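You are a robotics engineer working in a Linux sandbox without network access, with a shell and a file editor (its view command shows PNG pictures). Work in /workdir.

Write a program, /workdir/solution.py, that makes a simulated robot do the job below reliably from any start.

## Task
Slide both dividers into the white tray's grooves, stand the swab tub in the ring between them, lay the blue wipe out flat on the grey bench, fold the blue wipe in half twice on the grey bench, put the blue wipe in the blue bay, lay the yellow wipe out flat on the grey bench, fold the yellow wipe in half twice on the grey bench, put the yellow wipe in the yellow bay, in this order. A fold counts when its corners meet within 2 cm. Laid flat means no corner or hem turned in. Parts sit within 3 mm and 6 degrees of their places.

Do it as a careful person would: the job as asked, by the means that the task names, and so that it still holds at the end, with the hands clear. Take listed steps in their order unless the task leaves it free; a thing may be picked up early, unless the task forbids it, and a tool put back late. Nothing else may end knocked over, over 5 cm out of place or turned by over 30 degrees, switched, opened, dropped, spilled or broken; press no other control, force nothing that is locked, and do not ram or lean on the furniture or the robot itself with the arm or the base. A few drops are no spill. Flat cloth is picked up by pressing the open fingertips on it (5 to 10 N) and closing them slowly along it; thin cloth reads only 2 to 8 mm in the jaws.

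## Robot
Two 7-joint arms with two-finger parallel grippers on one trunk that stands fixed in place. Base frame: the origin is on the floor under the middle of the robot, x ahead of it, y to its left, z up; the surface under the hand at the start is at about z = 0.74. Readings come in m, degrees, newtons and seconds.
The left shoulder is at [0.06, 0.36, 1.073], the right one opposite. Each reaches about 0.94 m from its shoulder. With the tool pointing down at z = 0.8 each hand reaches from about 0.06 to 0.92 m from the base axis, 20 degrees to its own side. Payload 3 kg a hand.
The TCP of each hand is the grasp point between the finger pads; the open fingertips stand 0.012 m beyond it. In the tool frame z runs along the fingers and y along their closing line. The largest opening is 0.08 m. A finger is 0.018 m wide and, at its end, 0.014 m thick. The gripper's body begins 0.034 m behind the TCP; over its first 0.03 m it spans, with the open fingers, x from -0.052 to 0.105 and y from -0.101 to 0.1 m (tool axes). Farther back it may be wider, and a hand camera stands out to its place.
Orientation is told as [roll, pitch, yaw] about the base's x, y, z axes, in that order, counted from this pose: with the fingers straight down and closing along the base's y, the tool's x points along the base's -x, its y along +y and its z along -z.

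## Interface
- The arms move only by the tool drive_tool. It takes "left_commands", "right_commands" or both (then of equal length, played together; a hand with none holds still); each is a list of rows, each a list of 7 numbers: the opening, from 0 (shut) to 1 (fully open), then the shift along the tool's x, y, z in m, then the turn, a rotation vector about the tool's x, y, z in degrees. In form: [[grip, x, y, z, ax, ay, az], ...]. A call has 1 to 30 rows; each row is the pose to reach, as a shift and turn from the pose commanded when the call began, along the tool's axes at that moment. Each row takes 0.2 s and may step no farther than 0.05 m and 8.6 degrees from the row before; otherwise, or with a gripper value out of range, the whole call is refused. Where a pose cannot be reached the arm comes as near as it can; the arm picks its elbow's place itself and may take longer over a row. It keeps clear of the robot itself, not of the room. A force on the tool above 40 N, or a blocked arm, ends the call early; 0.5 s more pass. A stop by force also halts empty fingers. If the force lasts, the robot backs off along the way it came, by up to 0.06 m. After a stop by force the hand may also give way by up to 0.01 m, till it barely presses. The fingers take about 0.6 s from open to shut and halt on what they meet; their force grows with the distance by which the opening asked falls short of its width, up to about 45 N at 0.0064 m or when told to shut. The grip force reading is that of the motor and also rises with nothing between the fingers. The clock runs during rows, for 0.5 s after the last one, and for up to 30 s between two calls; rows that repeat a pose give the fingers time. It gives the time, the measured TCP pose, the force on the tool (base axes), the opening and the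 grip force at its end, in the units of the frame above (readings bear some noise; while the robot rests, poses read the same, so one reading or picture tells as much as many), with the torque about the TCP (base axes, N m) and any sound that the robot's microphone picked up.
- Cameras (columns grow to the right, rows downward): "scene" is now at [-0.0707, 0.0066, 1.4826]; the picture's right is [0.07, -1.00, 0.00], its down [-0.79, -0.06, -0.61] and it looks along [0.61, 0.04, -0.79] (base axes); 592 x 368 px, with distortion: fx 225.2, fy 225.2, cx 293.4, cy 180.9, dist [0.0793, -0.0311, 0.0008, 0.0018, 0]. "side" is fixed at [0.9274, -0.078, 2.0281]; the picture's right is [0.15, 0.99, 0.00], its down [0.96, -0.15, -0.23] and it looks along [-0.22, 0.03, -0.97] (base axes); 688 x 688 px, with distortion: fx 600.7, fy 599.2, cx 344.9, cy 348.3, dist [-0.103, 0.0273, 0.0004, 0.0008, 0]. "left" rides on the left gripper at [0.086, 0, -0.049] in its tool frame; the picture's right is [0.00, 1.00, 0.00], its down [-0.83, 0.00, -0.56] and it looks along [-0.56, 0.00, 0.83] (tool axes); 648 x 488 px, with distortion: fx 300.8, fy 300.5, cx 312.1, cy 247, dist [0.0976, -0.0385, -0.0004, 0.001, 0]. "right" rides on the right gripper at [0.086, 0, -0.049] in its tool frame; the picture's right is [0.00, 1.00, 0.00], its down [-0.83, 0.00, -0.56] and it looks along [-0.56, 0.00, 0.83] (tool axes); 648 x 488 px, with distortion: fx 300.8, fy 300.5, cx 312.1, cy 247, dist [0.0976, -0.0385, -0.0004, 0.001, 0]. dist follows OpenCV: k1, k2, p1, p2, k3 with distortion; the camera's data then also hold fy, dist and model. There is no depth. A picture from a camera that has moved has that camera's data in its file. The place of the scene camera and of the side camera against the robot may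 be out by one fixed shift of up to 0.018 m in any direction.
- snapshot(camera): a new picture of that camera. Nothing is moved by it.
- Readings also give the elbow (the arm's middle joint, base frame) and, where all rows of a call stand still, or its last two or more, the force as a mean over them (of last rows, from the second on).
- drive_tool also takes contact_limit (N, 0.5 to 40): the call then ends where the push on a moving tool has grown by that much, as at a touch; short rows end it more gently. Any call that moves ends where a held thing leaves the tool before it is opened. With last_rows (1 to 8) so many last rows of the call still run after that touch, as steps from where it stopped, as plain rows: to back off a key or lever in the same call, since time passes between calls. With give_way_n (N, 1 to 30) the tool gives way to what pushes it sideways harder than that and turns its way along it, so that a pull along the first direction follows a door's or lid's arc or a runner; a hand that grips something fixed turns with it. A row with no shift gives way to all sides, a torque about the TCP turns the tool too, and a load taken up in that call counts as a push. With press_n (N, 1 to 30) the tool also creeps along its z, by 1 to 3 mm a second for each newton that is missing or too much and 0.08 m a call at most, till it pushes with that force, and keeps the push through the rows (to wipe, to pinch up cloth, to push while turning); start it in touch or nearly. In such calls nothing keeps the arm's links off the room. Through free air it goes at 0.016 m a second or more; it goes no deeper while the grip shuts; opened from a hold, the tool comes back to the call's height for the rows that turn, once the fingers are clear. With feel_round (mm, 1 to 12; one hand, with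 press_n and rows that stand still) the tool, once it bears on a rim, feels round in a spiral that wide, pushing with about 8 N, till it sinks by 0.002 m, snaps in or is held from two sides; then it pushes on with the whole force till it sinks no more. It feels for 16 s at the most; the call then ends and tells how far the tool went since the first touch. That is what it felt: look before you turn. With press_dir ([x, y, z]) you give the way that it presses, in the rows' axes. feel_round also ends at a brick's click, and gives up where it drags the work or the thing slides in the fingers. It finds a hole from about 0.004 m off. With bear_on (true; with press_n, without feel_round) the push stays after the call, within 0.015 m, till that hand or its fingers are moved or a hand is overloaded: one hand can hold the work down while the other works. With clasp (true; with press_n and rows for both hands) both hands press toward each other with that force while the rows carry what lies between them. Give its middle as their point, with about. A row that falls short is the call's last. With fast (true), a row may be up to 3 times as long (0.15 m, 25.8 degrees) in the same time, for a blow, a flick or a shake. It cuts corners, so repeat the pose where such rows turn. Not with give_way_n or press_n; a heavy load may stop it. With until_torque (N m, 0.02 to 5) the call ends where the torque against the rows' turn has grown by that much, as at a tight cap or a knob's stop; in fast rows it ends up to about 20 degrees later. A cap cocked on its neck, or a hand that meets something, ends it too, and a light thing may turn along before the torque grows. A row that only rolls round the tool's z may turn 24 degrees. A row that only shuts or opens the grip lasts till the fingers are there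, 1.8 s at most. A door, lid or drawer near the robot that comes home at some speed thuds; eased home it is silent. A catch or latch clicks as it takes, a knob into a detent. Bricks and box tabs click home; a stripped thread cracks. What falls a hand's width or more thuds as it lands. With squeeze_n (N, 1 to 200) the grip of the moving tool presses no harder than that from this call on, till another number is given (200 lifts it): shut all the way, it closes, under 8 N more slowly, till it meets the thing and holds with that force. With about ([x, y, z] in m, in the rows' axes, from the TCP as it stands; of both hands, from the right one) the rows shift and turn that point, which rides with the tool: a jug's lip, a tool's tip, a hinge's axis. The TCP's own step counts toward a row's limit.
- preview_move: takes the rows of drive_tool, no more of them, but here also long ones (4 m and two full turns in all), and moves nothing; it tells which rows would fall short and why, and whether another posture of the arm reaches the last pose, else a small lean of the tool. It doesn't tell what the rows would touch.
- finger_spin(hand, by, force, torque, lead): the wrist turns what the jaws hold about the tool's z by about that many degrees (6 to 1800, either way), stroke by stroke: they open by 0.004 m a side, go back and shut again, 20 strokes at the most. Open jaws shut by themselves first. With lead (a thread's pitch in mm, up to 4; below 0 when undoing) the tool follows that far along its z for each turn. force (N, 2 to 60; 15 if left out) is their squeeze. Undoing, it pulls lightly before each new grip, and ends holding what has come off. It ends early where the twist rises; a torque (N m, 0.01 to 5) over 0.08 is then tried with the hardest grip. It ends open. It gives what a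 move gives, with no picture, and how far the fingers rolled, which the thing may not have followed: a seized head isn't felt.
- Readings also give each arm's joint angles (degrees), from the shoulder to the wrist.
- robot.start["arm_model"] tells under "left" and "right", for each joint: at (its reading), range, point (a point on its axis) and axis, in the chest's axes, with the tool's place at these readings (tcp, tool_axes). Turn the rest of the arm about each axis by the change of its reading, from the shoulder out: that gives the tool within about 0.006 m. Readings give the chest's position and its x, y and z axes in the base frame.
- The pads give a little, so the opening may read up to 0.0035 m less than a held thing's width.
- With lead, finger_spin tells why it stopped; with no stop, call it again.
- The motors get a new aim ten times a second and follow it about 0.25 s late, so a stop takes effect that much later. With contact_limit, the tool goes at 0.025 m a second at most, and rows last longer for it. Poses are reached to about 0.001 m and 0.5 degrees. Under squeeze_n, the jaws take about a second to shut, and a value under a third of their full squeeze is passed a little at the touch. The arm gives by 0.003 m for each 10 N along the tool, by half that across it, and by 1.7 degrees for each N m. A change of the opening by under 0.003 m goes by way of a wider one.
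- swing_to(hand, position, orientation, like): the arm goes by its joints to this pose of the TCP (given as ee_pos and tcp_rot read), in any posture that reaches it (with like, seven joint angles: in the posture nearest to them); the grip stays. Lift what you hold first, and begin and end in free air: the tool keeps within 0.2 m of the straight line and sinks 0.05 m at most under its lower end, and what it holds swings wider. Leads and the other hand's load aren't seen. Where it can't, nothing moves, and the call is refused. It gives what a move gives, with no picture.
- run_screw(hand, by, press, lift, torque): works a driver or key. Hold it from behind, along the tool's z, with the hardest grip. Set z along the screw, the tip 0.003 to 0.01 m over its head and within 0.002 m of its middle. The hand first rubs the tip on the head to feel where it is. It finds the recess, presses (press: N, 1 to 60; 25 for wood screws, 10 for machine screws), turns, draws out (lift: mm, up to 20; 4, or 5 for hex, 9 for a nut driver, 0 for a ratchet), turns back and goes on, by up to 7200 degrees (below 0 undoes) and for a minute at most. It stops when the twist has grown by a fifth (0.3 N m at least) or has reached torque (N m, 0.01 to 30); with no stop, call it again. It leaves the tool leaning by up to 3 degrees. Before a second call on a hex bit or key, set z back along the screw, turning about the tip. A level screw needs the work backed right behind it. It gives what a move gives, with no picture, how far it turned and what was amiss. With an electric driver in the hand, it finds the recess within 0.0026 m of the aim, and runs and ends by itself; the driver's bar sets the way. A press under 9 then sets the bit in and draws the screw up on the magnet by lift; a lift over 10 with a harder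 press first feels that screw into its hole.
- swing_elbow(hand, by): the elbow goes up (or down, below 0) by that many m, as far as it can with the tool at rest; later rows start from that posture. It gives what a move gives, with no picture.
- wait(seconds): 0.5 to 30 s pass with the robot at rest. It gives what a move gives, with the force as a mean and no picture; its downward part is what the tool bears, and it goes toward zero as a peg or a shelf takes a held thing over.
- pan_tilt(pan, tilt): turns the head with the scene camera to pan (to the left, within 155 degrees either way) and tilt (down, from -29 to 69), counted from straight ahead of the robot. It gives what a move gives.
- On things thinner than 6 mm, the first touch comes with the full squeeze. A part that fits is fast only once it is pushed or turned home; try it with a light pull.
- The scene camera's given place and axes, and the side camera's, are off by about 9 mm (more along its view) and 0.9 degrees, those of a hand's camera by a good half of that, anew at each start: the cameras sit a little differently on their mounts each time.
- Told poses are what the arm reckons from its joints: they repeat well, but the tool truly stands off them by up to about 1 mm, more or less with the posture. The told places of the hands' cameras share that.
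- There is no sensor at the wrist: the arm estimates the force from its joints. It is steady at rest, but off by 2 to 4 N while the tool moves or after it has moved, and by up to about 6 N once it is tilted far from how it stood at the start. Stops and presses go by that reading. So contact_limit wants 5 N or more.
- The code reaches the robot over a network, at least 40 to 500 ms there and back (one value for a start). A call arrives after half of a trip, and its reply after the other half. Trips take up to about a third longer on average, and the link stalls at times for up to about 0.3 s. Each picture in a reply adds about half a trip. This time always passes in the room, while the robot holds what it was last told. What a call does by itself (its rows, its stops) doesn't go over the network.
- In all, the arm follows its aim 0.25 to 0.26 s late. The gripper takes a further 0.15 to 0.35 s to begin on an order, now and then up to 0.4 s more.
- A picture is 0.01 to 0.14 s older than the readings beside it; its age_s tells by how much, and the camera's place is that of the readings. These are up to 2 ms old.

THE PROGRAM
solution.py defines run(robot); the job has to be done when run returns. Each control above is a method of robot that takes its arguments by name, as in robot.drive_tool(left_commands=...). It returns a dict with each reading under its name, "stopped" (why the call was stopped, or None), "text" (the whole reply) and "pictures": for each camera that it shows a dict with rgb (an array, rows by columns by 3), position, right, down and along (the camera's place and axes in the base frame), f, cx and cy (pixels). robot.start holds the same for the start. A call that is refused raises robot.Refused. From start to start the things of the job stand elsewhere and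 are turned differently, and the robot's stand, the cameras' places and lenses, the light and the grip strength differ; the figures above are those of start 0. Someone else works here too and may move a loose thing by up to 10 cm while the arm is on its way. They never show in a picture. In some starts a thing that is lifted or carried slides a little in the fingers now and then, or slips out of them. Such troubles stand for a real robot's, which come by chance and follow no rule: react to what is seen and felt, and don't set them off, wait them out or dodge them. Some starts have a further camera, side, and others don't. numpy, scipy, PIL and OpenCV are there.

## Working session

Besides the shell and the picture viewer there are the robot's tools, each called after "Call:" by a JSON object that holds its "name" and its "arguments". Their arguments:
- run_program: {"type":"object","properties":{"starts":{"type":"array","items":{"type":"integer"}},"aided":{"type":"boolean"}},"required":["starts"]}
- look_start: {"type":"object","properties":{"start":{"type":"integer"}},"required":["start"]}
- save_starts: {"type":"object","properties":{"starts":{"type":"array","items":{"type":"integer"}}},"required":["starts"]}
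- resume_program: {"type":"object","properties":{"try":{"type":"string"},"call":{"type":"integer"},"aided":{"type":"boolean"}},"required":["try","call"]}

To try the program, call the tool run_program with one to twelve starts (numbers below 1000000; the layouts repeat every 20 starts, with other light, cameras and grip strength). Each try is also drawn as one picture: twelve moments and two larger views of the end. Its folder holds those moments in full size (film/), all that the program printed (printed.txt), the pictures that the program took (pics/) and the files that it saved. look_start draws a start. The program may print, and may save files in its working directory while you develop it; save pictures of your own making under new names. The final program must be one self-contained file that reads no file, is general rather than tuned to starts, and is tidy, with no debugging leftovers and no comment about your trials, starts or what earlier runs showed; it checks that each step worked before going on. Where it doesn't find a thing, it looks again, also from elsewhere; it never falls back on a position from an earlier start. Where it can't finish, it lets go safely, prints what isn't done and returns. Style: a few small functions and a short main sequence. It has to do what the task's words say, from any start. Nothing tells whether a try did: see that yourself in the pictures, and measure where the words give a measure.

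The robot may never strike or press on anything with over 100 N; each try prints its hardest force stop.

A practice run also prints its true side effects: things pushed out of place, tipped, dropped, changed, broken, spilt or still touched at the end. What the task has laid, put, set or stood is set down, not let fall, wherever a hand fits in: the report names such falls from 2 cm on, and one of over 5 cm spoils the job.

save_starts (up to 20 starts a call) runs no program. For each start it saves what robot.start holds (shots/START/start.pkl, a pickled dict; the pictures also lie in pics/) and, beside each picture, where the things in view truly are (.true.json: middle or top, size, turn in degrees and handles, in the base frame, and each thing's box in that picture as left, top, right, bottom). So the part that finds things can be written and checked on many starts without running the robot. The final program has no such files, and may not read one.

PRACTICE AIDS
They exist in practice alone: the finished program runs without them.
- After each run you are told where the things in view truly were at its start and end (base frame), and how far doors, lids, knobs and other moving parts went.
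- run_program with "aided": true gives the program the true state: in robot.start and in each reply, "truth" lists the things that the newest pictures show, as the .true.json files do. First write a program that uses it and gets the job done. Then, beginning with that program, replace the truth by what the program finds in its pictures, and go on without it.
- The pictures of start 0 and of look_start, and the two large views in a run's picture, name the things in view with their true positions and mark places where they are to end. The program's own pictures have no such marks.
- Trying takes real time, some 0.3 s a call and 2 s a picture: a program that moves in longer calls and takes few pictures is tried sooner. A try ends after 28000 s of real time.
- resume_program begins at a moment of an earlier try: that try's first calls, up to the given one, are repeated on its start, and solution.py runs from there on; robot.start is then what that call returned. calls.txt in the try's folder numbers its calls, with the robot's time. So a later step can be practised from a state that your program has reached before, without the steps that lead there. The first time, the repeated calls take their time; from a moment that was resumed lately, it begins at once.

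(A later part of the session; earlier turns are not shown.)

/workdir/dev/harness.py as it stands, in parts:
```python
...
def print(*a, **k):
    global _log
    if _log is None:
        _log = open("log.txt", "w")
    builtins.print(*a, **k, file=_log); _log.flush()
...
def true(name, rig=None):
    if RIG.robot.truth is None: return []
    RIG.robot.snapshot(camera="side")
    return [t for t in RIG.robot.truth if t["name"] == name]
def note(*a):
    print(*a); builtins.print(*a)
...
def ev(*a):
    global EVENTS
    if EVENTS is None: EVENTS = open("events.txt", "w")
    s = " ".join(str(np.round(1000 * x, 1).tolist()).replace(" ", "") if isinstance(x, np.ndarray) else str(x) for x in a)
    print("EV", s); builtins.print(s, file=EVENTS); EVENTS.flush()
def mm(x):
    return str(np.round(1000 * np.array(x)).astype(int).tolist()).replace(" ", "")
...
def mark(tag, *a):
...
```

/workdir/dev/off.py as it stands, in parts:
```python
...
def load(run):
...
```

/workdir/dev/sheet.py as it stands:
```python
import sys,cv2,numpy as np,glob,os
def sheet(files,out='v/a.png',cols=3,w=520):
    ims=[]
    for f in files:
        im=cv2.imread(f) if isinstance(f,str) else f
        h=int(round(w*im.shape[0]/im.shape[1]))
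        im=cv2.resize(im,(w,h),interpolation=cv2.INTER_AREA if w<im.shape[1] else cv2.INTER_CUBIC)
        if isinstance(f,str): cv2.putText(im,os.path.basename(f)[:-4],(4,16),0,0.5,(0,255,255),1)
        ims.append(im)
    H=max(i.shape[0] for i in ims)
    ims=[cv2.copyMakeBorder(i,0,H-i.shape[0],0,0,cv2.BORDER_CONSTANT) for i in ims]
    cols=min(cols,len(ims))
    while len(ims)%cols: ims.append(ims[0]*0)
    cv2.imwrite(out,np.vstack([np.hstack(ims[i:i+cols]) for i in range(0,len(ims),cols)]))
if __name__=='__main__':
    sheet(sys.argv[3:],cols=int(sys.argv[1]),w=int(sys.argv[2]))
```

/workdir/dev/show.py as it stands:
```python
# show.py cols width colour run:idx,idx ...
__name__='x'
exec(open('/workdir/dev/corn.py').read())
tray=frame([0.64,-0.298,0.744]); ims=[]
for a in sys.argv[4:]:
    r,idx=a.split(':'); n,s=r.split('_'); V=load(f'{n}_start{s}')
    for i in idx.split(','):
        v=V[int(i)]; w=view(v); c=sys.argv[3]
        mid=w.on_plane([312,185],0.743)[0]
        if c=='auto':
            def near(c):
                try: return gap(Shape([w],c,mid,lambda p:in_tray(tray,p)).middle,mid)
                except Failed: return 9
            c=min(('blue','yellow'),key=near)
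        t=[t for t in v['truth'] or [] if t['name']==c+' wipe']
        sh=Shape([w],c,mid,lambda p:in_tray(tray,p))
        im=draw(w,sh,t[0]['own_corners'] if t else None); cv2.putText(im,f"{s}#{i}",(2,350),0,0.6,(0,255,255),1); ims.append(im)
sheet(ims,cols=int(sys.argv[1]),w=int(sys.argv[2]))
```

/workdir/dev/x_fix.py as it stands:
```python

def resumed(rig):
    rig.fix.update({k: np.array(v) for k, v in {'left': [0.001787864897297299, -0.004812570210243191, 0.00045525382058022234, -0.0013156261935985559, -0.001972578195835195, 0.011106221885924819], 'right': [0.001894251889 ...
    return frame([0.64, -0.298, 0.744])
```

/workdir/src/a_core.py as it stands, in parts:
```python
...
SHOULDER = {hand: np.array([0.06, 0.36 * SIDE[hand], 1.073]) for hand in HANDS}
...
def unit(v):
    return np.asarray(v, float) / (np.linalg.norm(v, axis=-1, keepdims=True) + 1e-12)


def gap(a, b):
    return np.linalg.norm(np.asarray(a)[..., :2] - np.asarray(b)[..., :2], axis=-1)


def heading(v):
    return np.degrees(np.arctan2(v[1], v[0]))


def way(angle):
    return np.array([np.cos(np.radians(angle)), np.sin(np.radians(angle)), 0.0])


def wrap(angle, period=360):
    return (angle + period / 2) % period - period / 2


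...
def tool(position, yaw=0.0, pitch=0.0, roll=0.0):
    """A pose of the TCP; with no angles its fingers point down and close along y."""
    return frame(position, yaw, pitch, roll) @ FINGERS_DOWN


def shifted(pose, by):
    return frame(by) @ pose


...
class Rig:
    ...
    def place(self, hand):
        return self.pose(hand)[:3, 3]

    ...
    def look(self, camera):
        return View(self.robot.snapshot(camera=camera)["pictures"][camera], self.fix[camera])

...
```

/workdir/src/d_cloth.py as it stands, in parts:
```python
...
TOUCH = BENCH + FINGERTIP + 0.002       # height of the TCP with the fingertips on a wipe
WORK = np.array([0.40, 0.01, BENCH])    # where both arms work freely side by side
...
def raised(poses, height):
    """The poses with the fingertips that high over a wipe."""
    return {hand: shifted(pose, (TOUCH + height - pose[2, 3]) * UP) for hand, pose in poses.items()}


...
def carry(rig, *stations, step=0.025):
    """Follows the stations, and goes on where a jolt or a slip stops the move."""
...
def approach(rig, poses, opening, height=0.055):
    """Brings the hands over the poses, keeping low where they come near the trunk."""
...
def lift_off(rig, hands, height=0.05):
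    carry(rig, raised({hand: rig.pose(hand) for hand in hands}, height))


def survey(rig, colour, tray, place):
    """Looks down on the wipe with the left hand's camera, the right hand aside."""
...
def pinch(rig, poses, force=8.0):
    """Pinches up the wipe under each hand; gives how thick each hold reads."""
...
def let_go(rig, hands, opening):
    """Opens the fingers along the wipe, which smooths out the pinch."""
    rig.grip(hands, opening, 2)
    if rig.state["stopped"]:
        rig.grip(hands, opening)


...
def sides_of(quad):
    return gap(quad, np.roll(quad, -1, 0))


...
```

```bash
cd /workdir && cat dev/harness.py dev/x_cyc.py mk.sh sh.sh seen.sh; ls dev src
```

```text
# ================= development harness =================
import builtins, time, pickle, traceback
_log = None
def print(*a, **k):
    global _log
    if _log is None:
        _log = open("log.txt", "w")
    builtins.print(*a, **k, file=_log); _log.flush()
np.set_printoptions(precision=4, suppress=True, linewidth=200)
VIEWS = []
class Spy:
    def __init__(self, robot):
        self._r = robot; self.start = robot.start; self.Refused = robot.Refused; self.n = 0; self.truth = robot.start.get("truth"); self.last = robot.start
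        self.elbow = [0, 0]
    def __getattr__(self, name):
        f = getattr(self._r, name)
        def call(**kw):
            r = f(**kw); self.n += 1
            if r.get("truth") is not None and name == "snapshot": self.truth = r["truth"]
            if name == "snapshot":
                p = dict(r["pictures"][kw["camera"]]); p.pop("rgb")
                VIEWS.append(dict(n=self.n, cam=kw["camera"], pic=p, truth=r.get("truth"), fix=RIG.fix.get(kw["camera"]) if RIG else None, state={k: v for k, v in self.last.items() if k[:5] in ("left_", "right")}))
                print(f"[{self.n}] snap {kw['camera']} #{len(VIEWS)-1}")
            elif "clock" in r and "left_ee_pos" in r:
                self.last = r
                self.elbow = [max(self.elbow[0], r["left_elbow"][1]), min(self.elbow[1], r["right_elbow"][1])]
                hs = [h for h in HANDS if h + "_commands" in kw or kw.get("hand") == h]
                o = {k: v for k, v in kw.items() if "commands" not in k}
                extra = [l for l in r["text"].split("\n") if not l.startswith(("left_", "right_", "clock", "chest", "head", "left joints", "right joints", "stops so far", "hardest press"))]
                print(f"[{self.n}] t{r['clock']} {name if name != 'drive_tool' else ''}{o or ''}", *[f"{h[0]}:{r[h+'_ee_pos']}{r[h+'_tcp_rot']} F{r[h+'_force']} w{r[h+'_gripper_width']} ey{r[h+'_elbow'][1]:.2f} j{[int(j) for j in r[h+'_joint angles']]}".replace(", ", ",") for h in hs], *[" !! " + e[:150] for e in extra])
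            else:
                print(f"[{self.n}] {name}", r["text"][:300])
            return r
        return call
RIG = None
def true(name, rig=None):
    if RIG.robot.truth is None: return []
    RIG.robot.snapshot(camera="side")
    return [t for t in RIG.robot.truth if t["name"] == name]
def note(*a):
    print(*a); builtins.print(*a)
def run(robot):
    global RIG
    t = time.time()
    spy = Spy(robot)
    RIG = Rig(spy)
    try:
        experiment(RIG)
    except Exception:
        print(traceback.format_exc()); note(traceback.format_exc()[-150:])
    pickle.dump(VIEWS, open("views.pkl", "wb"))
    note("real", round(time.time() - t), "elbows", spy.elbow)

LAYOUTS = np.array([[0.5614, 0.2642, 0.9982], [0.5837, 0.2151, 0.989], [0.4935, 0.2104, 1.0358], [0.5667, 0.2768, 1.0218], [0.5899, 0.2548, 1.057], [0.4728, 0.2177, 1.0291], [0.6048, 0.2848, 1.0611], [0.5467, 0.231, 1.0385], [0.6288, 0.2162, 1.0805], [0.6068, 0.3269, 1.0164], [0.5048, 0.2366, 1.064], [0.5453, 0.2087, 1.0472], [0.5826, 0.2271, 1.0307], [0.6056, 0.2264, 1.017], [0.4628, 0.2471, 1.0186], [0.4563, 0.256, 1.0283], [0.515, 0.2658, 1.0849], [0.5355, 0.2281, 0.9809], [0.5842, 0.266, 1.003], [0.5577, 0.2604, 1.0648]])
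def layout(rig):
    return int(np.argmin(np.linalg.norm(LAYOUTS - rig.robot.start["left_ee_pos"], axis=1)))
def corners_of(colour, tag=""):
    t = true(colour + " wipe")
    if not t: return None, None
    t = t[0]
    C = np.array(t["own_corners"])
    note(tag, "d01,12,23,30,02,13", [int(round(1000 * np.linalg.norm(C[i] - C[j]))) for i, j in ((0, 1), (1, 2), (2, 3), (3, 0), (0, 2), (1, 3))], t["lies_open"], t["top_z"])
    print(t)
    return C, np.array(t["centre"])

V = dict(colour="blue")
EVENTS = open("events.txt", "w") if False else None
def ev(*a):
    global EVENTS
    if EVENTS is None: EVENTS = open("events.txt", "w")
    s = " ".join(str(np.round(1000 * x, 1).tolist()).replace(" ", "") if isinstance(x, np.ndarray) else str(x) for x in a)
    print("EV", s); builtins.print(s, file=EVENTS); EVENTS.flush()
def mm(x):
    return str(np.round(1000 * np.array(x)).astype(int).tolist()).replace(" ", "")
def cloth():
    t = [t for t in (RIG.robot.truth or []) if t["name"] == V["colour"] + " wipe"]
    return t[0] if t else None
def stack(t, turn=0):
    C = np.array(t["own_corners"])[V.get("order", [0, 1, 2, 3])]
    R = placed(frame([0, 0, 0], -turn), C - C[3])[:3]
    return f"d{mm(R[:, 0])} e{mm(R[:, 1])} z{mm(R[:, 2])} top {t['top_z']} WORST {mm(max(np.linalg.norm(C[i] - C[j]) for i, j in combinations(range(4), 2)))}"
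def mark(tag, *a):
    rig = RIG
    if tag == "survey":
        t = cloth(); s = [f"  see#{len(VIEWS)-1} t{rig.state['clock']:.0f} share {a[0].share:.2f}", [round(float(c.flaw), 1) for c in a[0].corners() if c.flaw < 1.4]]
        if t:
            C = np.array(t["own_corners"]); s += ["true", t["lies_open"], mm([np.linalg.norm(C[i] - C[j]) for i, j in ((0, 1), (1, 2), (2, 3), (3, 0), (0, 2), (1, 3))]), t["top_z"]]
        return ev(*s)
    if tag == "bay":
        t = true(V["colour"] + " wipe")
        if not t: return ev(tag, *a)
        C = np.array(t[0]["own_corners"])
        return ev("BAY", *a[1:], stack(t[0], a[0]))
    if tag in ("mism", "gaps"):
        t = true(V["colour"] + " wipe")
        if not t: return ev(" ", *a)
        C = np.array(t[0]["own_corners"])
        l, r = rig.place("left"), rig.place("right")
        e = unit(at_height(l - r, 0)); d = np.cross(e, UP)
        if a[0] == "pre":
            far = [i for i in range(4) if (C[i] - l) @ d > 0]
            if len(far) != 2: V["pairs"] = []; return ev("odd")
            V["pairs"] = [(i, [j for j in ((i + 1) % 4, (i - 1) % 4) if j not in far][0]) for i in far]
            second = gap(l, r) < 0.15
            V["pairs"].sort(key=(lambda p: p[0] not in V.get("top", ())) if second else (lambda p: -C[p[0]] @ e))
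            if not second: V["top"] = far
            V["line"] = ["F2" if second else "F1", "hem%+d" % np.sign((C.mean(0) - (l + r) / 2) @ e) if second else ""]
        if tag == "gaps": out = [((C[i] - C[j]) @ d, (C[i] - C[j]) @ e) for i, j in V["pairs"]]
        elif a[0] == "hang": out = [(C[j, 2] - C[i, 2], (C[i] - C[j]) @ e) for i, j in V["pairs"]]
        else: out = [((C[i] + C[j] - l - r) @ d, (C[i] - C[j]) @ e) for i, j in V["pairs"]]
        V["line"] += [a[0], mm(out), *a[1:]]
        if a[0] == "fold" and V["line"][0] == "F2" and V["pairs"]:
            (ot, ob), (it, ib) = V["pairs"]; V["order"] = [ot, it, ib, ob]
            ev(*V["line"][:-2], stack(t[0]))
        elif a[0] == "fold" and V["pairs"]:
            ev(*V["line"], "WORST", mm(max(np.linalg.norm(C[i] - C[j]) for i, j in (combinations(range(4), 2) if V["line"][0] == "F2" else V["pairs"]))))
        return
    ev(tag, *a)

def both_calibrated(rig, parts=False):
    tray = find_tray(rig)
    if parts:
        insert_divider(rig, tray, GROOVES[0], 2)
        insert_divider(rig, tray, GROOVES[1], 1)
        stand_tub(rig, tray)
    rig.travel("right", tool([0.6, -0.4, 0.92]))
    approach(rig, {"right": ASIDE["right"]}, OPEN, 0.066)
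    over = placed(tray, [-0.04, 0.15, 0.2])
    calibrate(rig, "left", tray, [tool(over, -20), tool(over, -85, -10), tool(over, -150)], 0.0005)
    return tray

def experiment(rig):
    rng = np.random.default_rng(int(np.asarray(rig.robot.start["pictures"]["scene"]["rgb"]).sum()) + 1)
    tray = both_calibrated(rig, True)
    for colour in BAY:
        if rig.state["clock"] > 520: break
        V.update(colour=colour, steps=9, op=rng.choice([0.045, 0.06]), F=10, lead2=rng.choice([0, 0.0075, 0.0075]), spin=rng.choice([-90, 90]), taco=rng.choice([0.06, 0.08]), iron=rng.choice([0, 1, 1]))
        ev("CYCLE", colour, {a: float(V[a]) for a in ("op", "lead2", "spin", "taco", "iron")})
        shape = lay_flat(rig, colour, tray, np.array(true(colour + " wipe")[0]["centre"]))
        shape = square_up(rig, colour, tray, shape)
        shape = fold(rig, colour, tray, shape, False)
        shape = fold(rig, colour, tray, shape, True)
        even_up(rig, shape)
        put_in_bay(rig, colour, tray, survey(rig, colour, tray, WORK))
        rig.look("right")
#!/bin/bash
cd /workdir; cat src/[a-y]_*.py dev/harness.py $(for f in "$@"; do echo dev/$f; done) > solution.py; python3 -m py_compile solution.py; date
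#!/bin/bash
# sheet of the newest run(s): sh.sh cols width [glob]
cd /workdir; g=${3:-$(ls -d runs/* | tail -1)}
python3 dev/sheet.py $1 $2 $(ls $g/pics/*.png | grep -v "side\|/000_")
grep -h '!!' $g/log.txt | sed 's/^\(\[[0-9]*\]\)[^!]*/\1/' | cut -c1-170 | head -${4:-8}
#!/bin/bash
# seen.sh run cols width colour max starts...
cd /workdir; r=$1; c=$2; w=$3; col=$4; n=$5; shift 5
python3 dev/show.py $c $w $col $(for s in "$@"; do echo ${r}_$s:$(grep -o "see#[0-9]*" runs/${r}_start$s/events.txt | cut -c5- | sed -n ${n}p | paste -sd,); done)
dev:
base.py
cal0.pkl
cal0.py
cal1.pkl
cal13.pkl
cal2.pkl
corn.py
crum.py
e1.py
e2.py
f2.py
feat.py
harness.py
off.py
res.py
sheet.py
show.py
t1.py
t2.py
t3.py
t4.py
vis0.py
x_air.py
x_cl1.py
x_cl2.py
x_cl3.py
x_cl4.py
x_cl5.py
x_cl6.py
x_cl7.py
x_cl8.py
x_common.py
x_cyc.py
x_drag.py
x_f2.py
x_fix.py
x_mid.py
x_parts.py
x_sd.py
x_slide.py

src:
a_core.py
b_parts.py
c_see.py
d_cloth.py
```

```bash
cd /workdir && cat src/b_parts.py src/c_see.py
```

```text
# ---------------------------------------------------------------- the tray and its parts

FLOOR = BENCH + 0.004                       # top of the tray's floor
BAY = {"blue": 0.111, "yellow": -0.111}     # middles of the bays, along the tray
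GROOVES = (-0.029, 0.029)
LABEL = (box((-0.0527, 0.0527), (-0.0527, 0.0527), (0,))[:, None] + disc(0.007, count=16)).reshape(-1, 3)
DIVIDER = [np.r_[box((-0.0015, 0.0015), (-0.0848, 0.0848), (0.004, 0.039)),
                 box((-0.0015, 0.0015), (-0.081, 0.081), (0.0,))],
           box((-0.006, 0.006), (-0.022, 0.022), (0.039, 0.057))]
LID = [np.r_[disc(0.021, 0.074), disc(0.021, 0.09)]]
ON_BENCH = np.array([0.02, 0.02, 1e-5, 1e-5, 1e-5, 0.3])    # how a standing thing may differ from a guess


def over_bench(point):
    return 0.2 < point[0] < 1.03 and abs(point[1]) < 0.7


def spot(view, colour, z, least=12):
    """The patches of a colour over the bench, each with its middle."""
    found = [(view.middle(blob, z), blob) for blob in view.blobs(colour, least)]
    return [(middle, blob) for middle, blob in found if over_bench(middle)]


def guess_tray(view):
    """The tray's rough pose: a blue and a yellow label with white floor between them."""
    best, brightest = None, 1.15 * np.median(view.rgb)
    labels = [[middle for middle, blob in spot(view, colour, FLOOR, 40) if 0.007 < view.area(blob, FLOOR) < 0.018]
              for colour in BAY]
    for blue, yellow in product(*labels):
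        pose = frame((blue + yellow) / 2, heading(blue - yellow) - 90)
        floor = view.pixels(placed(pose, box((-0.05, -0.04, 0.04, 0.05), (-0.01, 0, 0.01), (0,))))
        light = np.median(cv2.remap(view.rgb, np.float32([floor]), None, cv2.INTER_LINEAR).min(2))
        if abs(gap(blue, yellow) - 2 * BAY["blue"]) < 0.035 and light > brightest:
            best, brightest = pose, light
    return best


def label_edges(view, tray):
    edges = []
    for colour, y in BAY.items():
        near = [blob for middle, blob in spot(view, colour, FLOOR, 400)
                if gap(middle, placed(tray, [0, y, 0])) < 0.065]
        if near:
            edges.append((view, view.edge(near[0], colour), LABEL + [0, y, 0]))
    return edges


def calibrate(rig, hand, tray, poses, doubt):
    """Fits the hand camera's mounting error and the tray's pose to the labels seen from the poses."""
    edges = []
    for pose in poses:
        rig.travel(hand, pose)
        edges += label_edges(rig.look(hand), tray)
    if len(edges) <= len(poses):
        return None

    def residuals(x):
        return np.concatenate([misfit(nudged(view.told, x[:6]), rays, [placed(nudged(tray, x[6:]), label)])
                               for view, rays, label in edges])

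    x, share = solve(residuals, [0.003] * 3 + [0.004] * 3 + [doubt, doubt, 1e-4, 1e-6, 1e-6, 5 * doubt])
    print("calib", hand, np.round(x, 4), share)  # DEV
    if share < 0.7:
        return None
    rig.fix[hand] = x[:6]
    return nudged(tray, x[6:])


def find_tray(rig):
    """Finds the tray and calibrates the right hand's camera on it."""
    for lookout in (None, (0.6, -0.3, BENCH), (0.6, -0.1, BENCH)):
        if lookout:
            rig.travel("right", viewpoint(lookout, 0.45, 0, 15))
        tray = guess_tray(rig.look("right" if lookout else "scene"))
        if tray is not None:
            poses = [viewpoint(tray[:3, 3], *how) for how in ((0.3, -65, 10), (0.25, 0, 0), (0.3, 65, 10), (0.33, 0, 22))]
            tray = calibrate(rig, "right", tray, poses, 0.02)
        if tray is not None:
            return tray
    raise Failed("the tray was not found")


def fit_things(view, colour, blobs, model, guesses, spread):
    """Refines the poses of like things by the outlines of their patches; gives them and the share that fits."""
    rays = np.concatenate([view.edge(blob, colour) for blob in blobs] + [np.empty((0, 3))])
    if len(rays) < 20:
        return guesses, 0.0

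    def poses(x):
        return [nudged(guess, part) for guess, part in zip(guesses, x.reshape(-1, 6))]

    x, share = solve(lambda x: misfit(view.pose, rays, [placed(p, solid) for p in poses(x) for solid in model]),
                     np.tile(spread, len(guesses)))
    print("fit", colour, [np.round(coordinates("right", p @ FINGERS_DOWN), 4).tolist() for p in poses(x)], round(share, 2))  # DEV
    return poses(x), share


def in_tray(tray, point):
    return (np.abs(placed(np.linalg.inv(tray), point)[..., :2]) < (0.09, 0.195)).all(-1)


def dividers_in_rest(view, tray, count):
    """Poses of the dividers that stand in the rest, the nearest first."""
    blobs = [blob for middle, blob in spot(view, "red", BENCH + 0.03, 150) if not in_tray(tray, middle)]
    if not blobs:
        return []
    points = view.on_plane(np.argwhere(np.any(blobs, 0))[::5, ::-1], BENCH + 0.03)
    yaw = wrap(heading(np.linalg.eigh(np.cov(points[:, :2].T))[1][:, 0]), 180)
    rest = frame(at_height(points.mean(0), BENCH + 0.006), yaw)
    guesses = [rest @ frame([0.044 * (k - (count - 1) / 2), 0, 0]) for k in range(count)]
    poses, share = fit_things(view, "red", blobs, DIVIDER, guesses, ON_BENCH)
    return poses if share > 0.6 else []


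def take_divider(rig, tray, count):
    rig.opening["right"] = OPEN
    rig.travel("right", viewpoint(placed(tray, [0.17, 0, 0]), 0.36, 0, 0))
    poses = dividers_in_rest(rig.look("right"), tray, count)
    for _ in range(4):
        if not poses:
            return None
        divider = poses[0]
        grasp = reaching("right", placed(divider, [0, 0, 0.055]), heading(divider[:3, 0]))
        hover = grasp @ frame([0, 0, -0.06])
        if gap(hover[:3, 3], rig.place("right")) < 0.008:
            break
        rig.travel("right", hover, 0.11)
        poses = dividers_in_rest(rig.look("right"), tray, count)
    rig.opening["right"] = 0.062
    rig.move("right", hover, grasp, step=0.02)
    rig.grip(["right"], 0.0)
    held = np.linalg.inv(rig.pose("right")) @ divider
    if not 0.038 < rig.width("right") < 0.047:
        return None
    rig.move("right", shifted(rig.pose("right"), 0.03 * UP), step=0.01)
    rig.move("right", shifted(rig.pose("right"), 0.07 * UP))
    return held


def held_divider(rig, held):
    view = rig.look("right")
    guess = rig.pose("right") @ held
    (pose,), share = fit_things(view, "red", view.blobs("red", 1000)[:1], DIVIDER, [guess], [0.002] * 3 + [0.03, 0.002, 0.03])
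    return np.linalg.inv(rig.pose("right")) @ pose


def insert_divider(rig, tray, groove, count):
    held = take_divider(rig, tray, count)
    if held is None:
        raise Failed("no divider")
    seat = tray @ frame([0, groove, 0], -90)
    rig.travel("right", shifted(seat, 0.075 * UP) @ np.linalg.inv(held), 0.16)
    new = held_divider(rig, held)
    print("in hand change", np.round(coordinates("right", np.linalg.inv(held) @ new @ FINGERS_DOWN), 4))  # DEV
    goal = seat @ np.linalg.inv(held)
    rig.move("right", shifted(goal, 0.046 * UP), step=0.02)
    rig.look("right")
    rig.move("right", shifted(goal, 0.044 * UP), shifted(goal, -0.003 * UP), contact_limit=10)
    print("depth short", rig.place("right") - goal[:3, 3])  # DEV
    rig.grip(["right"], 0.06)
    rig.move("right", shifted(rig.pose("right"), 0.1 * UP))


def standing_tub(view):
    lids = spot(view, "green", BENCH + 0.085, 100)
    if not lids:
        return None
    middle, blob = lids[0]
    (pose,), share = fit_things(view, "green", [blob], LID, [frame(at_height(middle, BENCH))], ON_BENCH * [1, 1, 1, 1, 1, 1e-4])
    return pose if share > 0.3 else None


def stand_tub(rig, tray):
    rig.opening["right"] = OPEN
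    lids = spot(rig.look("scene"), "green", BENCH + 0.08, 4)
    rig.travel("right", viewpoint(lids[0][0] if lids else (0.8, -0.05, BENCH), 0.3, 20, -10), 0.18)
    tub = standing_tub(rig.look("right"))
    for _ in range(4):
        if tub is None:
            raise Failed("no tub")
        grasp = reaching("right", placed(tub, [0, 0, 0.081]), heading(tub[:2, 3] - [0.06, -0.36]))
        hover = grasp @ frame([0, 0, -0.06])
        if gap(hover[:3, 3], rig.place("right")) < 0.008:
            break
        rig.travel("right", hover, 0.13)
        tub = standing_tub(rig.look("right"))
    rig.move("right", hover, grasp, step=0.02)
    rig.grip(["right"], 0.0)
    held = np.linalg.inv(rig.pose("right")) @ tub
    rig.look("right")
    goal = frame(tray[:3, 3], -60) @ np.linalg.inv(held)
    rig.travel("right", shifted(goal, 0.075 * UP), 0.165)
    rig.look("right")
    rig.move("right", shifted(goal, 0.02 * UP), step=0.02)
    rig.look("right")
    rig.move("right", shifted(goal, 0.018 * UP), shifted(goal, -0.003 * UP), contact_limit=7)
    print("depth short", rig.place("right") - goal[:3, 3])  # DEV
    rig.grip(["right"], 0.06)
    rig.move("right", shifted(rig.pose("right"), 0.1 * UP))


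# ---------------------------------------------------------------- seeing a wipe

WIPE = 0.245        # side of a wipe
CELL = 0.001        # grain of the map of the bench


class Shape:
    """The silhouette of a wipe on the bench, around a place, as far as the views show it."""

    def __init__(self, views, colour, around, hidden=None, z=BENCH + 0.003, reach=0.26):
        self.origin = at_height(np.asarray(around) - reach, z)
        cells = self.points(np.moveaxis(np.indices([int(2 * reach / CELL)] * 2)[::-1], 0, -1))
        cover, self.seen = np.ones(cells.shape[:2], np.float32), np.zeros(cells.shape[:2], bool)
        for view in views:
            pixels = np.float32(view.pixels(cells))
            free = ((pixels > 2) & (pixels < np.array(view.rgb.shape[1::-1]) * [1, 0.65] - 3)).all(2)
            coloured = cv2.remap(view.cover(colour), pixels, None, cv2.INTER_LINEAR)
            cover[free] = np.minimum(cover, coloured)[free]
            self.seen |= free
        if hidden:
            self.seen &= ~hidden(cells)
        _, labels, stats, _ = cv2.connectedComponentsWithStats(np.uint8(cover * self.seen > 0.5))
        sizes = np.r_[0, stats[1:, cv2.CC_STAT_AREA]]
        if sizes.max() < 300:
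            raise Failed(f"the {colour} wipe is not where it was")
        rim = outline(labels == sizes.argmax())
        self.mask = cv2.fillPoly(np.zeros(labels.shape, np.uint8), [np.int32(rim)], 1)
        self.share = self.mask.sum() * (CELL / WIPE) ** 2
        self.middle = self.points(np.argwhere(self.mask).mean(0)[::-1])
        rim = gaussian_filter1d(rim[::-1], 1.2, axis=0, mode="wrap")
        run = np.r_[0, np.cumsum(gap(rim, np.roll(rim, -1, 0)))]
        rim = np.transpose([np.interp(np.arange(run[-1]), run, np.r_[c, c[0]]) for c in rim.T])
        inner = cv2.erode(np.uint8(self.seen), np.ones((7, 7)), borderValue=0)
        self.real = inner[tuple(np.int32(rim.round()).T[::-1])] > 0
        self.rim = self.points(rim)

    def points(self, cells):
        return self.origin + CELL * np.insert(np.asarray(cells, float), 2, 0, axis=-1)

    def core(self):
        """The place deepest within the silhouette."""
        depth = cv2.GaussianBlur(cv2.distanceTransform(self.mask, cv2.DIST_L2, 5), (0, 0), 8)
        return self.points(np.unravel_index(depth.argmax(), depth.shape)[::-1])

    def quad(self):
        """The corners, anticlockwise, of the four straight sides that fit the outline best."""
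        rim = self.rim[self.real, :2]
        turn = cv2.minAreaRect(np.float32(rim))[2]
        outward = np.array([way(turn + 90 * k)[:2] for k in range(4)])
        reach = rim @ outward.T
        nearest = (reach - np.percentile(reach, 95, axis=0)).argmax(1)
        lines = []
        for k in range(4):
            side = rim[nearest == k] if (nearest == k).sum() > 5 else rim
            u, v, x, y = cv2.fitLine(np.float32(side / CELL), cv2.DIST_HUBER, 0, 0.01, 0.001)[:, 0]
            lines.append([v, -u, (u * y - v * x) * CELL])
        meets = np.cross(lines, np.roll(lines, -1, 0))
        return np.c_[meets[:, :2] / (meets[:, 2:] + 1e-9), np.full(4, BENCH)]

    def lack(self):
        """The longest way from the outline out to the whole square that fits it best."""
        rim, fits = self.rim[::3], []
        for turn in range(360):
            axes = np.array([way(turn), way(turn + 90)])
            across = rim @ axes.T
            depth = (WIPE / 2 - np.abs(across - across.min(0) - WIPE / 2)).min(1)
            fits.append((np.abs(np.minimum(depth - 0.002, 0.01)).sum(), turn, across.min(0) @ axes))
        _, turn, corner = min(fits)
        steps = np.linspace(0, WIPE, 13)
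        border = placed(frame(corner, turn), np.r_[box(steps, (0, WIPE), rim[:1, 2]), box((0, WIPE), steps, rim[:1, 2])])
        return max(border - rim[gap(border[:, None], rim).argmin(1)], key=np.linalg.norm)

    def corners(self):
        """The points of the outline, anticlockwise; one with a flaw under 1 looks like a flat corner of the hem."""
        def angles(near, far):
            ahead, behind = (heading((np.roll(self.rim, by * far, 0) - np.roll(self.rim, by * near, 0)).T) for by in (-1, 1))
            return ahead, (behind - ahead) % 360

        (_, tip), (_, point), (ahead, between) = angles(0, 5), angles(0, 10), angles(5, 25)
        found = []
        for k in np.flatnonzero((point < 135) & (point == minimum_filter1d(point, 25, mode="wrap"))):
            if self.real.take(range(k - 8, k + 9), mode="wrap").all():
                sides = [self.rim.take(k + by * np.arange(4, 29), axis=0, mode="wrap") for by in (1, -1)]
                bow = sum(np.ptp(side @ np.cross(UP, unit(side[-1] - side[0]))) for side in sides)
                flaw = abs(between[k] - 90) / 50 + max(tip[k] - 119, 0) / 20 + bow / 0.012
                found.append(Corner(self.rim[k], way(ahead[k] + between[k] / 2), flaw, k * CELL, len(self.rim) * CELL))
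        return found


Corner = namedtuple("Corner", "tip inward flaw along round")
```

```bash
cd /workdir && for d in runs/019_start*; do echo "== $d"; grep -h "CYCLE\|^F[12]\|BAY\|missed\|VAR\|^V" $d/events.txt | cut -c1-200; done; cat dev/x_f2.py dev/res.py; python3 - <<'E'
import json,glob
f=sorted(glob.glob('shots/0/pics/*side*.true.json'))[0]
for t in json.load(open(f)):
    print(t)
E
```

```text
== runs/019_start0
CYCLE blue {'op': 0.06, 'F': 8.0, 'spin': 90.0, 'taco': 90.0}
F1  pre [[-12,-13],[-8,-14]] shut [[-1,-12],[0,-12]] [2.4,2.4] up [[-3,-8],[1,-12]] hang [[-3,-10],[4,-7]] laid [[2,-6],[5,-7]] fold [[2,-6],[6,-7]] WORST 12
F2 hem+1 pre [[-8,0],[-19,-4]] shut [[-7,2],[-17,-3]] [4.4,7.0] up [[-2,-11],[-14,-15]] hang [[1,-18],[-16,-19]] laid [[57,-5],[12,-22]] fold [[58,-19],[18,-24]] WORST 63
BAY [8.4] [0.649, -0.189, 0.756] 0.781 WORST 51
CYCLE yellow {'op': 0.08, 'F': 13.0, 'spin': -90.0, 'taco': 90.0}
F1  pre [[-4,-10],[-5,-1]] shut [[-4,-8],[-1,-3]] [2.6,2.4] up [[-3,-6],[2,-1]] hang [[-3,-8],[2,0]] laid [[2,-8],[4,-4]] fold [[3,-8],[3,-4]] WORST 9
F2 hem-1 pre [[-22,1],[-9,1]] shut [[-25,-3],[-11,-5]] [3.7,4.4] up [[-31,-3],[-16,-4]] hang [[-29,-1],[-15,-5]] laid [[-14,6],[-10,-2]] fold [[-1,10],[-6,0]] WORST 12
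== runs/019_start1
CYCLE blue {'op': 0.06, 'F': 13.0, 'spin': -90.0, 'taco': 0.0}
F1  pre [[-6,-4],[-10,-4]] shut [[-3,-7],[-10,-8]] [2.7,0.0] up [[-1,-9],[-9,-10]] hang [[-4,-5],[2,-141]] laid [[-8,14],[199,-88]] fold [[-5,12],[199,-92]] WORST 219
== runs/019_start14
CYCLE blue {'op': 0.06, 'F': 8.0, 'spin': 90.0, 'taco': 0.0}
F1  pre [[1,-1],[8,0]] shut [[1,-3],[2,-4]] [2.4,2.4] up [[1,-3],[0,-3]] hang [[-1,-5],[1,0]] laid [[6,-3],[4,-5]] fold [[7,-3],[5,-5]] WORST 9
F2 hem+1 pre [[-1,4],[-8,5]] shut [[-1,4],[-9,6]] [4.8,5.1] up [[4,5],[-5,8]] hang [[-1,9],[-13,11]] laid [[12,6],[-7,12]] fold [[12,5],[-8,12]] WORST 21
BAY [6.6] [0.648, -0.191, 0.749] 0.76 WORST 25
CYCLE yellow {'op': 0.06, 'F': 8.0, 'spin': -90.0, 'taco': 90.0}
F1  pre [[-1,-4],[-3,-8]] shut [[0,-6],[-4,-9]] [2.4,2.4] up [[2,-7],[-7,-11]] hang [[-1,-6],[-3,-8]] laid [[4,-6],[-2,-6]] fold [[4,-6],[-1,-6]] WORST 15
F2 hem-1 pre [[-5,-1],[8,6]] shut [[-3,2],[8,6]] [5.4,4.2] up [[-4,-4],[9,1]] hang [[-4,-5],[10,2]] laid [[8,6],[9,4]] fold [[7,6],[9,4]] WORST 22
== runs/019_start16
CYCLE blue {'op': 0.08, 'F': 8.0, 'spin': -90.0, 'taco': 90.0}
F1  pre [[-2,13],[-8,2]] shut [[1,12],[-1,6]] [3.0,2.8] up [[2,12],[-1,5]] hang [[2,9],[-1,6]] laid [[4,7],[2,4]] fold [[4,7],[2,4]] WORST 9
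F2 hem-1 pre [[-10,-4],[-20,-1]] shut [[-7,-5],[-17,0]] [7.6,7.9] up [[-2,3],[-15,4]] hang [[-2,1],[-23,0]] laid [[3,4],[-23,-3]] fold [[5,6],[-22,-2]] WORST 25
BAY [9.1] [0.631, -0.184, 0.755] 0.779 WORST 23
CYCLE yellow {'op': 0.06, 'F': 8.0, 'spin': -90.0, 'taco': 90.0}
== runs/019_start2
CYCLE blue {'op': 0.08, 'F': 13.0, 'spin': -90.0, 'taco': 90.0}
F1  pre [[1,7],[-4,5]] shut [[3,7],[-1,5]] [2.5,2.3] up [[1,9],[-1,3]] hang [[3,5],[0,5]] laid [[6,7],[3,6]] fold [[6,7],[3,6]] WORST 10
F2 hem-1 pre [[-3,-3],[-16,0]] shut [[-1,0],[-13,4]] [6.5,4.2] up [[2,6],[-13,8]] hang [[1,5],[-17,6]] laid [[14,10],[-6,2]] fold [[14,12],[-6,2]] WORST 29
BAY [5.7] [0.655, -0.184, 0.756] 0.78 WORST 48
CYCLE yellow {'op': 0.08, 'F': 8.0, 'spin': -90.0, 'taco': 0.0}
== runs/019_start3
CYCLE blue {'op': 0.08, 'F': 13.0, 'spin': 90.0, 'taco': 0.0}
F1  pre [[1,-2],[5,-9]] shut [[-1,-4],[4,-6]] [2.6,2.6] up [[-3,-1],[3,-8]] hang [[-1,-4],[3,-6]] laid [[4,-4],[6,-6]] fold [[4,-4],[6,-6]] WORST 9
F2 hem+1 pre [[-3,7],[-13,3]] shut [[-2,4],[-11,1]] [4.2,4.2] up [[-1,6],[-10,5]] hang [[0,7],[-13,7]] laid [[9,2],[-7,10]] fold [[11,0],[-5,11]] WORST 20
BAY [5.4] [0.637, -0.192, 0.75] 0.765 WORST 22
CYCLE yellow {'op': 0.08, 'F': 13.0, 'spin': -90.0, 'taco': 90.0}
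== runs/019_start4
CYCLE blue {'op': 0.08, 'F': 13.0, 'spin': 90.0, 'taco': 90.0}
F1  pre [[-1,8],[7,2]] shut [[18,-5],[2,-8]] [0.0,2.7] up [[17,-7],[-2,-12]] hang [[0,163],[3,-6]] laid [[203,98],[-12,-41]] fold [[200,100],[-12,-56]] WORST 224
== runs/019_start5
CYCLE blue {'op': 0.06, 'F': 13.0, 'spin': -90.0, 'taco': 0.0}
== runs/019_start7
CYCLE blue {'op': 0.08, 'F': 13.0, 'spin': 90.0, 'taco': 0.0}
== runs/019_start9
CYCLE blue {'op': 0.06, 'F': 8.0, 'spin': 90.0, 'taco': 90.0}
F1  pre [[-6,-7],[-11,-17]] shut [[1,-8],[-2,-12]] [2.7,2.4] up [[0,-4],[0,-12]] hang [[0,-5],[1,-5]] laid [[5,-5],[5,-9]] fold [[6,-5],[5,-9]] WORST 11
F2 hem+1 pre [[-4,0],[-19,0]] shut [[-2,2],[-12,-1]] [3.7,6.1] up [[0,5],[-11,4]] hang [[4,3],[-7,3]] laid [[17,-3],[-3,-1]] fold [[16,-3],[-4,0]] WORST 22
BAY [6.8] [0.638, -0.184, 0.749] 0.765 WORST 19
CYCLE yellow {'op': 0.08, 'F': 13.0, 'spin': -90.0, 'taco': 90.0}
F1  pre [[-4,-8],[-9,7]] shut [[-3,-8],[-13,-1]] [2.4,2.7] up [[-3,-11],[-16,0]] hang [[-2,-10],[-18,-4]] laid [[7,-14],[-12,-6]] fold [[7,-13],[-12,-4]] WORST 18
F2 hem-1 pre [[-14,-11],[3,8]] shut [[-13,-3],[3,9]] [3.4,8.2] up [[-25,-7],[-10,3]] hang [[-9,-1],[-22,-10]] laid [[4,14],[-19,-10]] fold [[9,13],[-19,-7]] WORST 41
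BAY [7.1] [0.644, -0.409, 0.751] 0.772 WORST 49

def jog(rig, depth, ang, opening, off):
    t = true("blue wipe")[0]; C = np.array(t["own_corners"]); u = way(ang)
    tip = C[np.argmax(C @ u)]
    p = {"left": tool(tip + 0.02 * u + off * way(ang + 90), wrap(ang + 45, 180) - 45)}
    approach(rig, p, opening)
    rig.follow(raised(p, 0.01)); rig.follow(raised(p, -0.0017), step=0.005)
    rig.move("left", shifted(rig.pose("left"), -(0.011 + depth) * u), step=0.005)
    mark("bay", 0, "pushed")
    rig.move("left", shifted(rig.pose("left"), 0.02 * u + 0.003 * UP), step=0.01)
    lift_off(rig, p)
    mark("bay", 0, "jogged", mm(np.array(true("blue wipe")[0]["centre"]) - t["centre"]))

def roll(rig, inset, h, by, side=0):
    t = true("blue wipe")[0]; C = np.array(t["corners"]); m = np.array(t["centre"])
    p = {"left": tool([np.sort(C[:, 0])[:2].mean() + inset, m[1], 0], 0)}
    approach(rig, p, 0.055, 0.035)
    rig.follow(raised(p, h), step=0.008)
    z = rig.place("left")[2]
    rig.move("left", shifted(rig.pose("left"), [by, side, 0]), step=0.003)
    lift_off(rig, p, 0.035)
    mark("bay", 0, inset, h, z, by, side, mm(np.array(true("blue wipe")[0]["centre"]) - m))

def experiment(rig):
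    tray = resumed(rig)
    V.update(colour="blue", order=[0, 3, 2, 1])
    mark("bay", 0, "start")
    roll(rig, 0.02, 0.008, -0.01)
    roll(rig, 0.02, 0.005, -0.01)
    roll(rig, 0.02, 0.003, -0.01)
    roll(rig, 0.02, 0.005, 0.01)
    roll(rig, 0.02, 0.005, 0, -0.008)
    roll(rig, 0.08, 0.005, -0.01)
    roll(rig, 0.08, 0.003, -0.01)
    note(open("events.txt").read())
import pickle,sys
V=pickle.load(open(f'/workdir/runs/{sys.argv[1]}/views.pkl','rb'))
F={c:[v['fix'].tolist() for v in V if v['cam']==c][-1] for c in ('left','right')}
open('/workdir/dev/x_fix.py','w').write(f"\ndef resumed(rig):\n    rig.fix.update({{k: np.array(v) for k, v in {F}.items()}})\n    return frame([0.64, -0.298, 0.744])\n")
time_s
things
```

```bash
cd /workdir && python3 - <<'E'
import json,glob,pickle
f=sorted(glob.glob('shots/0/pics/*side*.true.json'))[0]
for t in json.load(open(f))['things']:
    print(t)
V=pickle.load(open('runs/024_start22/views.pkl','rb'))
for t in V[-1]['truth']:
    if 'wipe' in t['name']: print(t)
E
cat runs/024_start22/printed.txt | head -60; ls runs/024_start22
```

```text
{'name': 'red divider', 'centre': [0.792, -0.352, 0.774], 'size': [0.17, 0.012, 0.057], 'yaw': -83.0, 'tilt': 0, 'foot_top_z': [0.746, 0.803], 'box': [164, 434, 247, 458]}
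{'name': 'red divider', 'centre': [0.836, -0.346, 0.774], 'size': [0.17, 0.012, 0.057], 'yaw': -83.0, 'tilt': 0, 'foot_top_z': [0.746, 0.803], 'box': [168, 455, 252, 479]}
{'name': 'swab tub', 'centre': [0.794, -0.056, 0.785], 'size': [0.042, 0.042, 0.09], 'yaw': -125.0, 'tilt': 0, 'foot_top_z': [0.74, 0.83], 'box': [336, 413, 357, 438]}
{'name': 'blue wipe', 'centre': [0.674, 0.419, 0.758], 'corners': [[0.772, 0.398, 0.748], [0.759, 0.481, 0.745], [0.61, 0.477, 0.741], [0.664, 0.314, 0.741]], 'top_z': 0.801, 'own_corners': [[0.61, 0.477, 0.741], [0.615, 0.39, 0.741], [0.664, 0.314, 0.741], [0.759, 0.481, 0.745]], 'lies_open': 0.32, 'box': [503, 309, 585, 387]}
{'name': 'grey bench', 'top': [0.62, 0.052, 0.74], 'size': [1.18, 0.79], 'yaw': -90.0}
{'name': 'blue bay', 'top': [0.64, -0.187, 0.744], 'size': [0.17, 0.158], 'yaw': 180.0}
{'name': 'yellow wipe', 'centre': [0.702, 0.123, 0.755], 'corners': [[0.791, 0.093, 0.749], [0.65, 0.233, 0.741], [0.598, 0.182, 0.75], [0.632, 0.016, 0.745]], 'top_z': 0.786, 'own_corners': [[0.743, 0.062, 0.741], [0.78, 0.173, 0.764], [0.65, 0.233, 0.741], [0.632, 0.016, 0.745]], 'lies_open': 0.43, 'box': [368, 323, 467, 416]}
{'name': 'yellow bay', 'top': [0.64, -0.409, 0.744], 'size': [0.17, 0.158], 'yaw': 180.0}
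{'name': 'white tray', 'centre': [0.64, -0.298, 0.762], 'size': [0.18, 0.39, 0.045], 'yaw': 180.0, 'tilt': 0, 'foot_top_z': [0.74, 0.785], 'box': [129, 318, 320, 428]}
{'name': 'black slotted rest', 'centre': [0.814, -0.349, 0.75], 'size': [0.09, 0.088, 0.02], 'yaw': -83.0, 'tilt': 0, 'foot_top_z': [0.74, 0.76], 'box': [184, 431, 237, 484]}
{'name': 'blue wipe', 'centre': [0.639, -0.188, 0.756], 'corners': [[0.695, -0.144, 0.749], [0.585, -0.129, 0.752], [0.586, -0.241, 0.763], [0.68, -0.249, 0.746]], 'top_z': 0.787, 'own_corners': [[0.68, -0.249, 0.746], [0.655, -0.234, 0.745], [0.659, -0.242, 0.745], [0.652, -0.254, 0.75]], 'lies_open': 0.2}
{'name': 'yellow wipe', 'centre': [0.632, -0.41, 0.755], 'corners': [[0.692, -0.466, 0.745], [0.689, -0.346, 0.745], [0.575, -0.351, 0.764], [0.578, -0.461, 0.767]], 'top_z': 0.77, 'own_corners': [[0.631, -0.35, 0.745], [0.644, -0.372, 0.745], [0.689, -0.346, 0.745], [0.672, -0.339, 0.745]], 'lies_open': 0.25}
real 846 elbows [0.386, -0.4261]
calls.txt
events.txt
film
film.png
log.txt
pics
printed.txt
solution.py
views.pkl
```

```bash
cd /workdir && python3 dev/res.py 019_start14 && cat > dev/x_tr.py <<'E'

def hop(rig, tray, ind, ine, ang, opening, force, hand="left", side=1):
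    """pinch at (ind, ine) inside the stack corner, closing along ang (0 = d axis), lift, lay again"""
    shape = survey(rig, V["colour"], tray, WORK)
    C = np.array(true(V["colour"] + " wipe")[0]["own_corners"]).mean(0)
    quad = shape.quad(); k = gap(quad, C).argmin(); tip = quad[k]
    d, e = unit(tip - quad[(k + side) % 4]), unit(tip - quad[(k - side) % 4])
    out = way(heading(d) + side * ang)
    grab = tip - ind * d - ine * e
    ahead = heading(grab - SHOULDER[hand])
    yaw = ahead + wrap(heading(out) + 90 - ahead, 180)
    poses = {hand: tool(grab, yaw)}
    ev("HOP", ind, ine, ang, opening, force, "sides", mm(sides_of(quad)), "share %.3f" % shape.share)
    mark("bay", heading(d), "before")
    approach(rig, poses, opening)
    widths = pinch(rig, poses, force)
    z = rig.place(hand)[2] - TOUCH
    at = lambda s, h: raised({hand: shifted(poses[hand], s * out)}, h)
    carry(rig, at(-0.01, 0.04), at(-0.08, 0.13), step=0.015)
    mark("bay", heading(d), "held", widths)
    rig.look(hand)
    carry(rig, at(-0.08, 0.10), at(-0.04, 0.055), at(-0.01, 0.015), at(0, 0.008), at(0, z), step=0.012)
    let_go(rig, poses, opening)
    lift_off(rig, poses)
    mark("bay", heading(d), "after")

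def experiment(rig):
    tray = resumed(rig)
    V.update(colour="blue", order=[0, 3, 2, 1])
    hop(rig, tray, 0.04, 0.04, 45, 0.06, 8)
    hop(rig, tray, 0.045, 0.035, 0, 0.06, 8)
    hop(rig, tray, 0.035, 0.045, 90, 0.06, 8)
    survey(rig, "blue", tray, WORK)
    note(open("events.txt").read())
E
./mk.sh x_fix.py x_tr.py
```

```text
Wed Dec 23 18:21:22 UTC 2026
```

Call:
{"name": "resume_program", "arguments": {"try": "019_start14", "call": 108, "aided": true}}

```text
start 14: the program ran to its end; ended at 275 s after 50 calls; force stops 0; side effects: none; picture: runs/025_start14/film.png
truly, at the start (base frame, m): red divider middle [0.842, -0.238, 0.774], turned -85.0 degrees; red divider middle [0.886, -0.234, 0.774], turned -85.0 degrees; swab tub middle [0.733, -0.033, 0.785], turned 53.0 degrees; blue wipe middle [0.656, 0.395, 0.759], its own corners [[0.615, 0.438, 0.741], [0.584, 0.361, 0.741], [0.618, 0.308, 0.742], [0.752, 0.426, 0.746]], 33% lying open; grey bench top [0.62, 0.052, 0.74], turned -90.0 degrees; blue bay top [0.64, -0.187, 0.744], turned 180.0 degrees; yellow wipe middle [0.76, 0.086, 0.755], its own corners [[0.804, 0.049, 0.741], [0.815, 0.171, 0.746], [0.676, 0.15, 0.741], [0.748, -0.017, 0.755]], 38% lying open; yellow bay top [0.64, -0.409, 0.744], turned 180.0 degrees; white tray middle [0.64, -0.298, 0.762], turned 180.0 degrees; black slotted rest middle [0.864, -0.236, 0.75], turned -85.0 degrees
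truly, at the end (base frame, m): red divider middle [0.842, -0.238, 0.774], turned -85.0 degrees; red divider middle [0.886, -0.234, 0.774], turned -85.0 degrees; swab tub middle [0.733, -0.033, 0.785], turned 53.0 degrees; blue wipe middle [0.381, -0.008, 0.751], its own corners [[0.465, 0.067, 0.742], [0.349, 0.048, 0.76], [0.382, 0.04, 0.741], [0.445, 0.016, 0.741]], 28% lying open; grey bench top [0.62, 0.052, 0.74], turned -90.0 degrees; blue bay top [0.64, -0.187, 0.744], turned 180.0 degrees; yellow wipe middle [0.76, 0.086, 0.755], its own corners [[0.804, 0.049, 0.741], [0.815, 0.171, 0.746], [0.676, 0.15, 0.741], [0.748, -0.017, 0.755]], 38% lying open; yellow bay top [0.64, -0.409, 0.744], turned 180.0 degrees; white tray middle [0.64, -0.298, 0.762], turned 180.0 degrees; black slotted rest middle [0.864, -0.236, 0.75], turned -85.0 degrees
  see#0 t194 share 0.26 [0.7, 1.0, 0.1, 0.6] true 0.26 [14,21,15,7,17,10] 0.76
HOP 0.04 0.04 45 0.06 8 sides [126,124,127,124] share 0.265
BAY before d[12,10,18] e[5,1,-11] z[5,0,2] top 0.76 WORST 21
BAY held [5.1] d[1,-4,22] e[-65,-75,-2] z[104,96,-2] top 0.89 WORST 125
BAY after d[74,51,21] e[6,-33,-5] z[1,3,3] top 0.77 WORST 74
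  see#6 t220 share 0.30 [0.6, 0.2, 0.5, 0.9] true 0.29 [74,22,41,46,54,61] 0.77
HOP 0.045 0.035 0 0.06 8 sides [149,129,142,113] share 0.295
BAY before d[74,49,21] e[4,-35,-5] z[1,3,3] top 0.77 WORST 74
BAY held [4.2] d[0,-29,23] e[4,-27,-8] z[116,110,4] top 0.898 WORST 120
BAY after d[120,91,21] e[6,-29,-7] z[0,2,1] top 0.764 WORST 120
  see#12 t248 share 0.33 [0.1, 0.5, 0.8] true 0.33 [120,22,73,46,100,95] 0.764
HOP 0.035 0.045 90 0.06 8 sides [172,130,161,115] share 0.334
BAY before d[120,88,20] e[-2,-36,-9] z[0,2,1] top 0.764 WORST 120
BAY held [3.3] d[83,67,14] e[-67,-106,-2] z[129,114,0] top 0.892 WORST 170
BAY after d[117,93,32] e[9,-40,-11] z[-18,-19,-19] top 0.778 WORST 119
  see#18 t275 share 0.28 [0.1, 0.9, 1.1] true 0.28 [119,39,67,55,87,103] 0.778

real 163 elbows [0.2959, -0.3721]
```

```bash
cd /workdir && ./sh.sh 4 420
```

```text
(no output)
```

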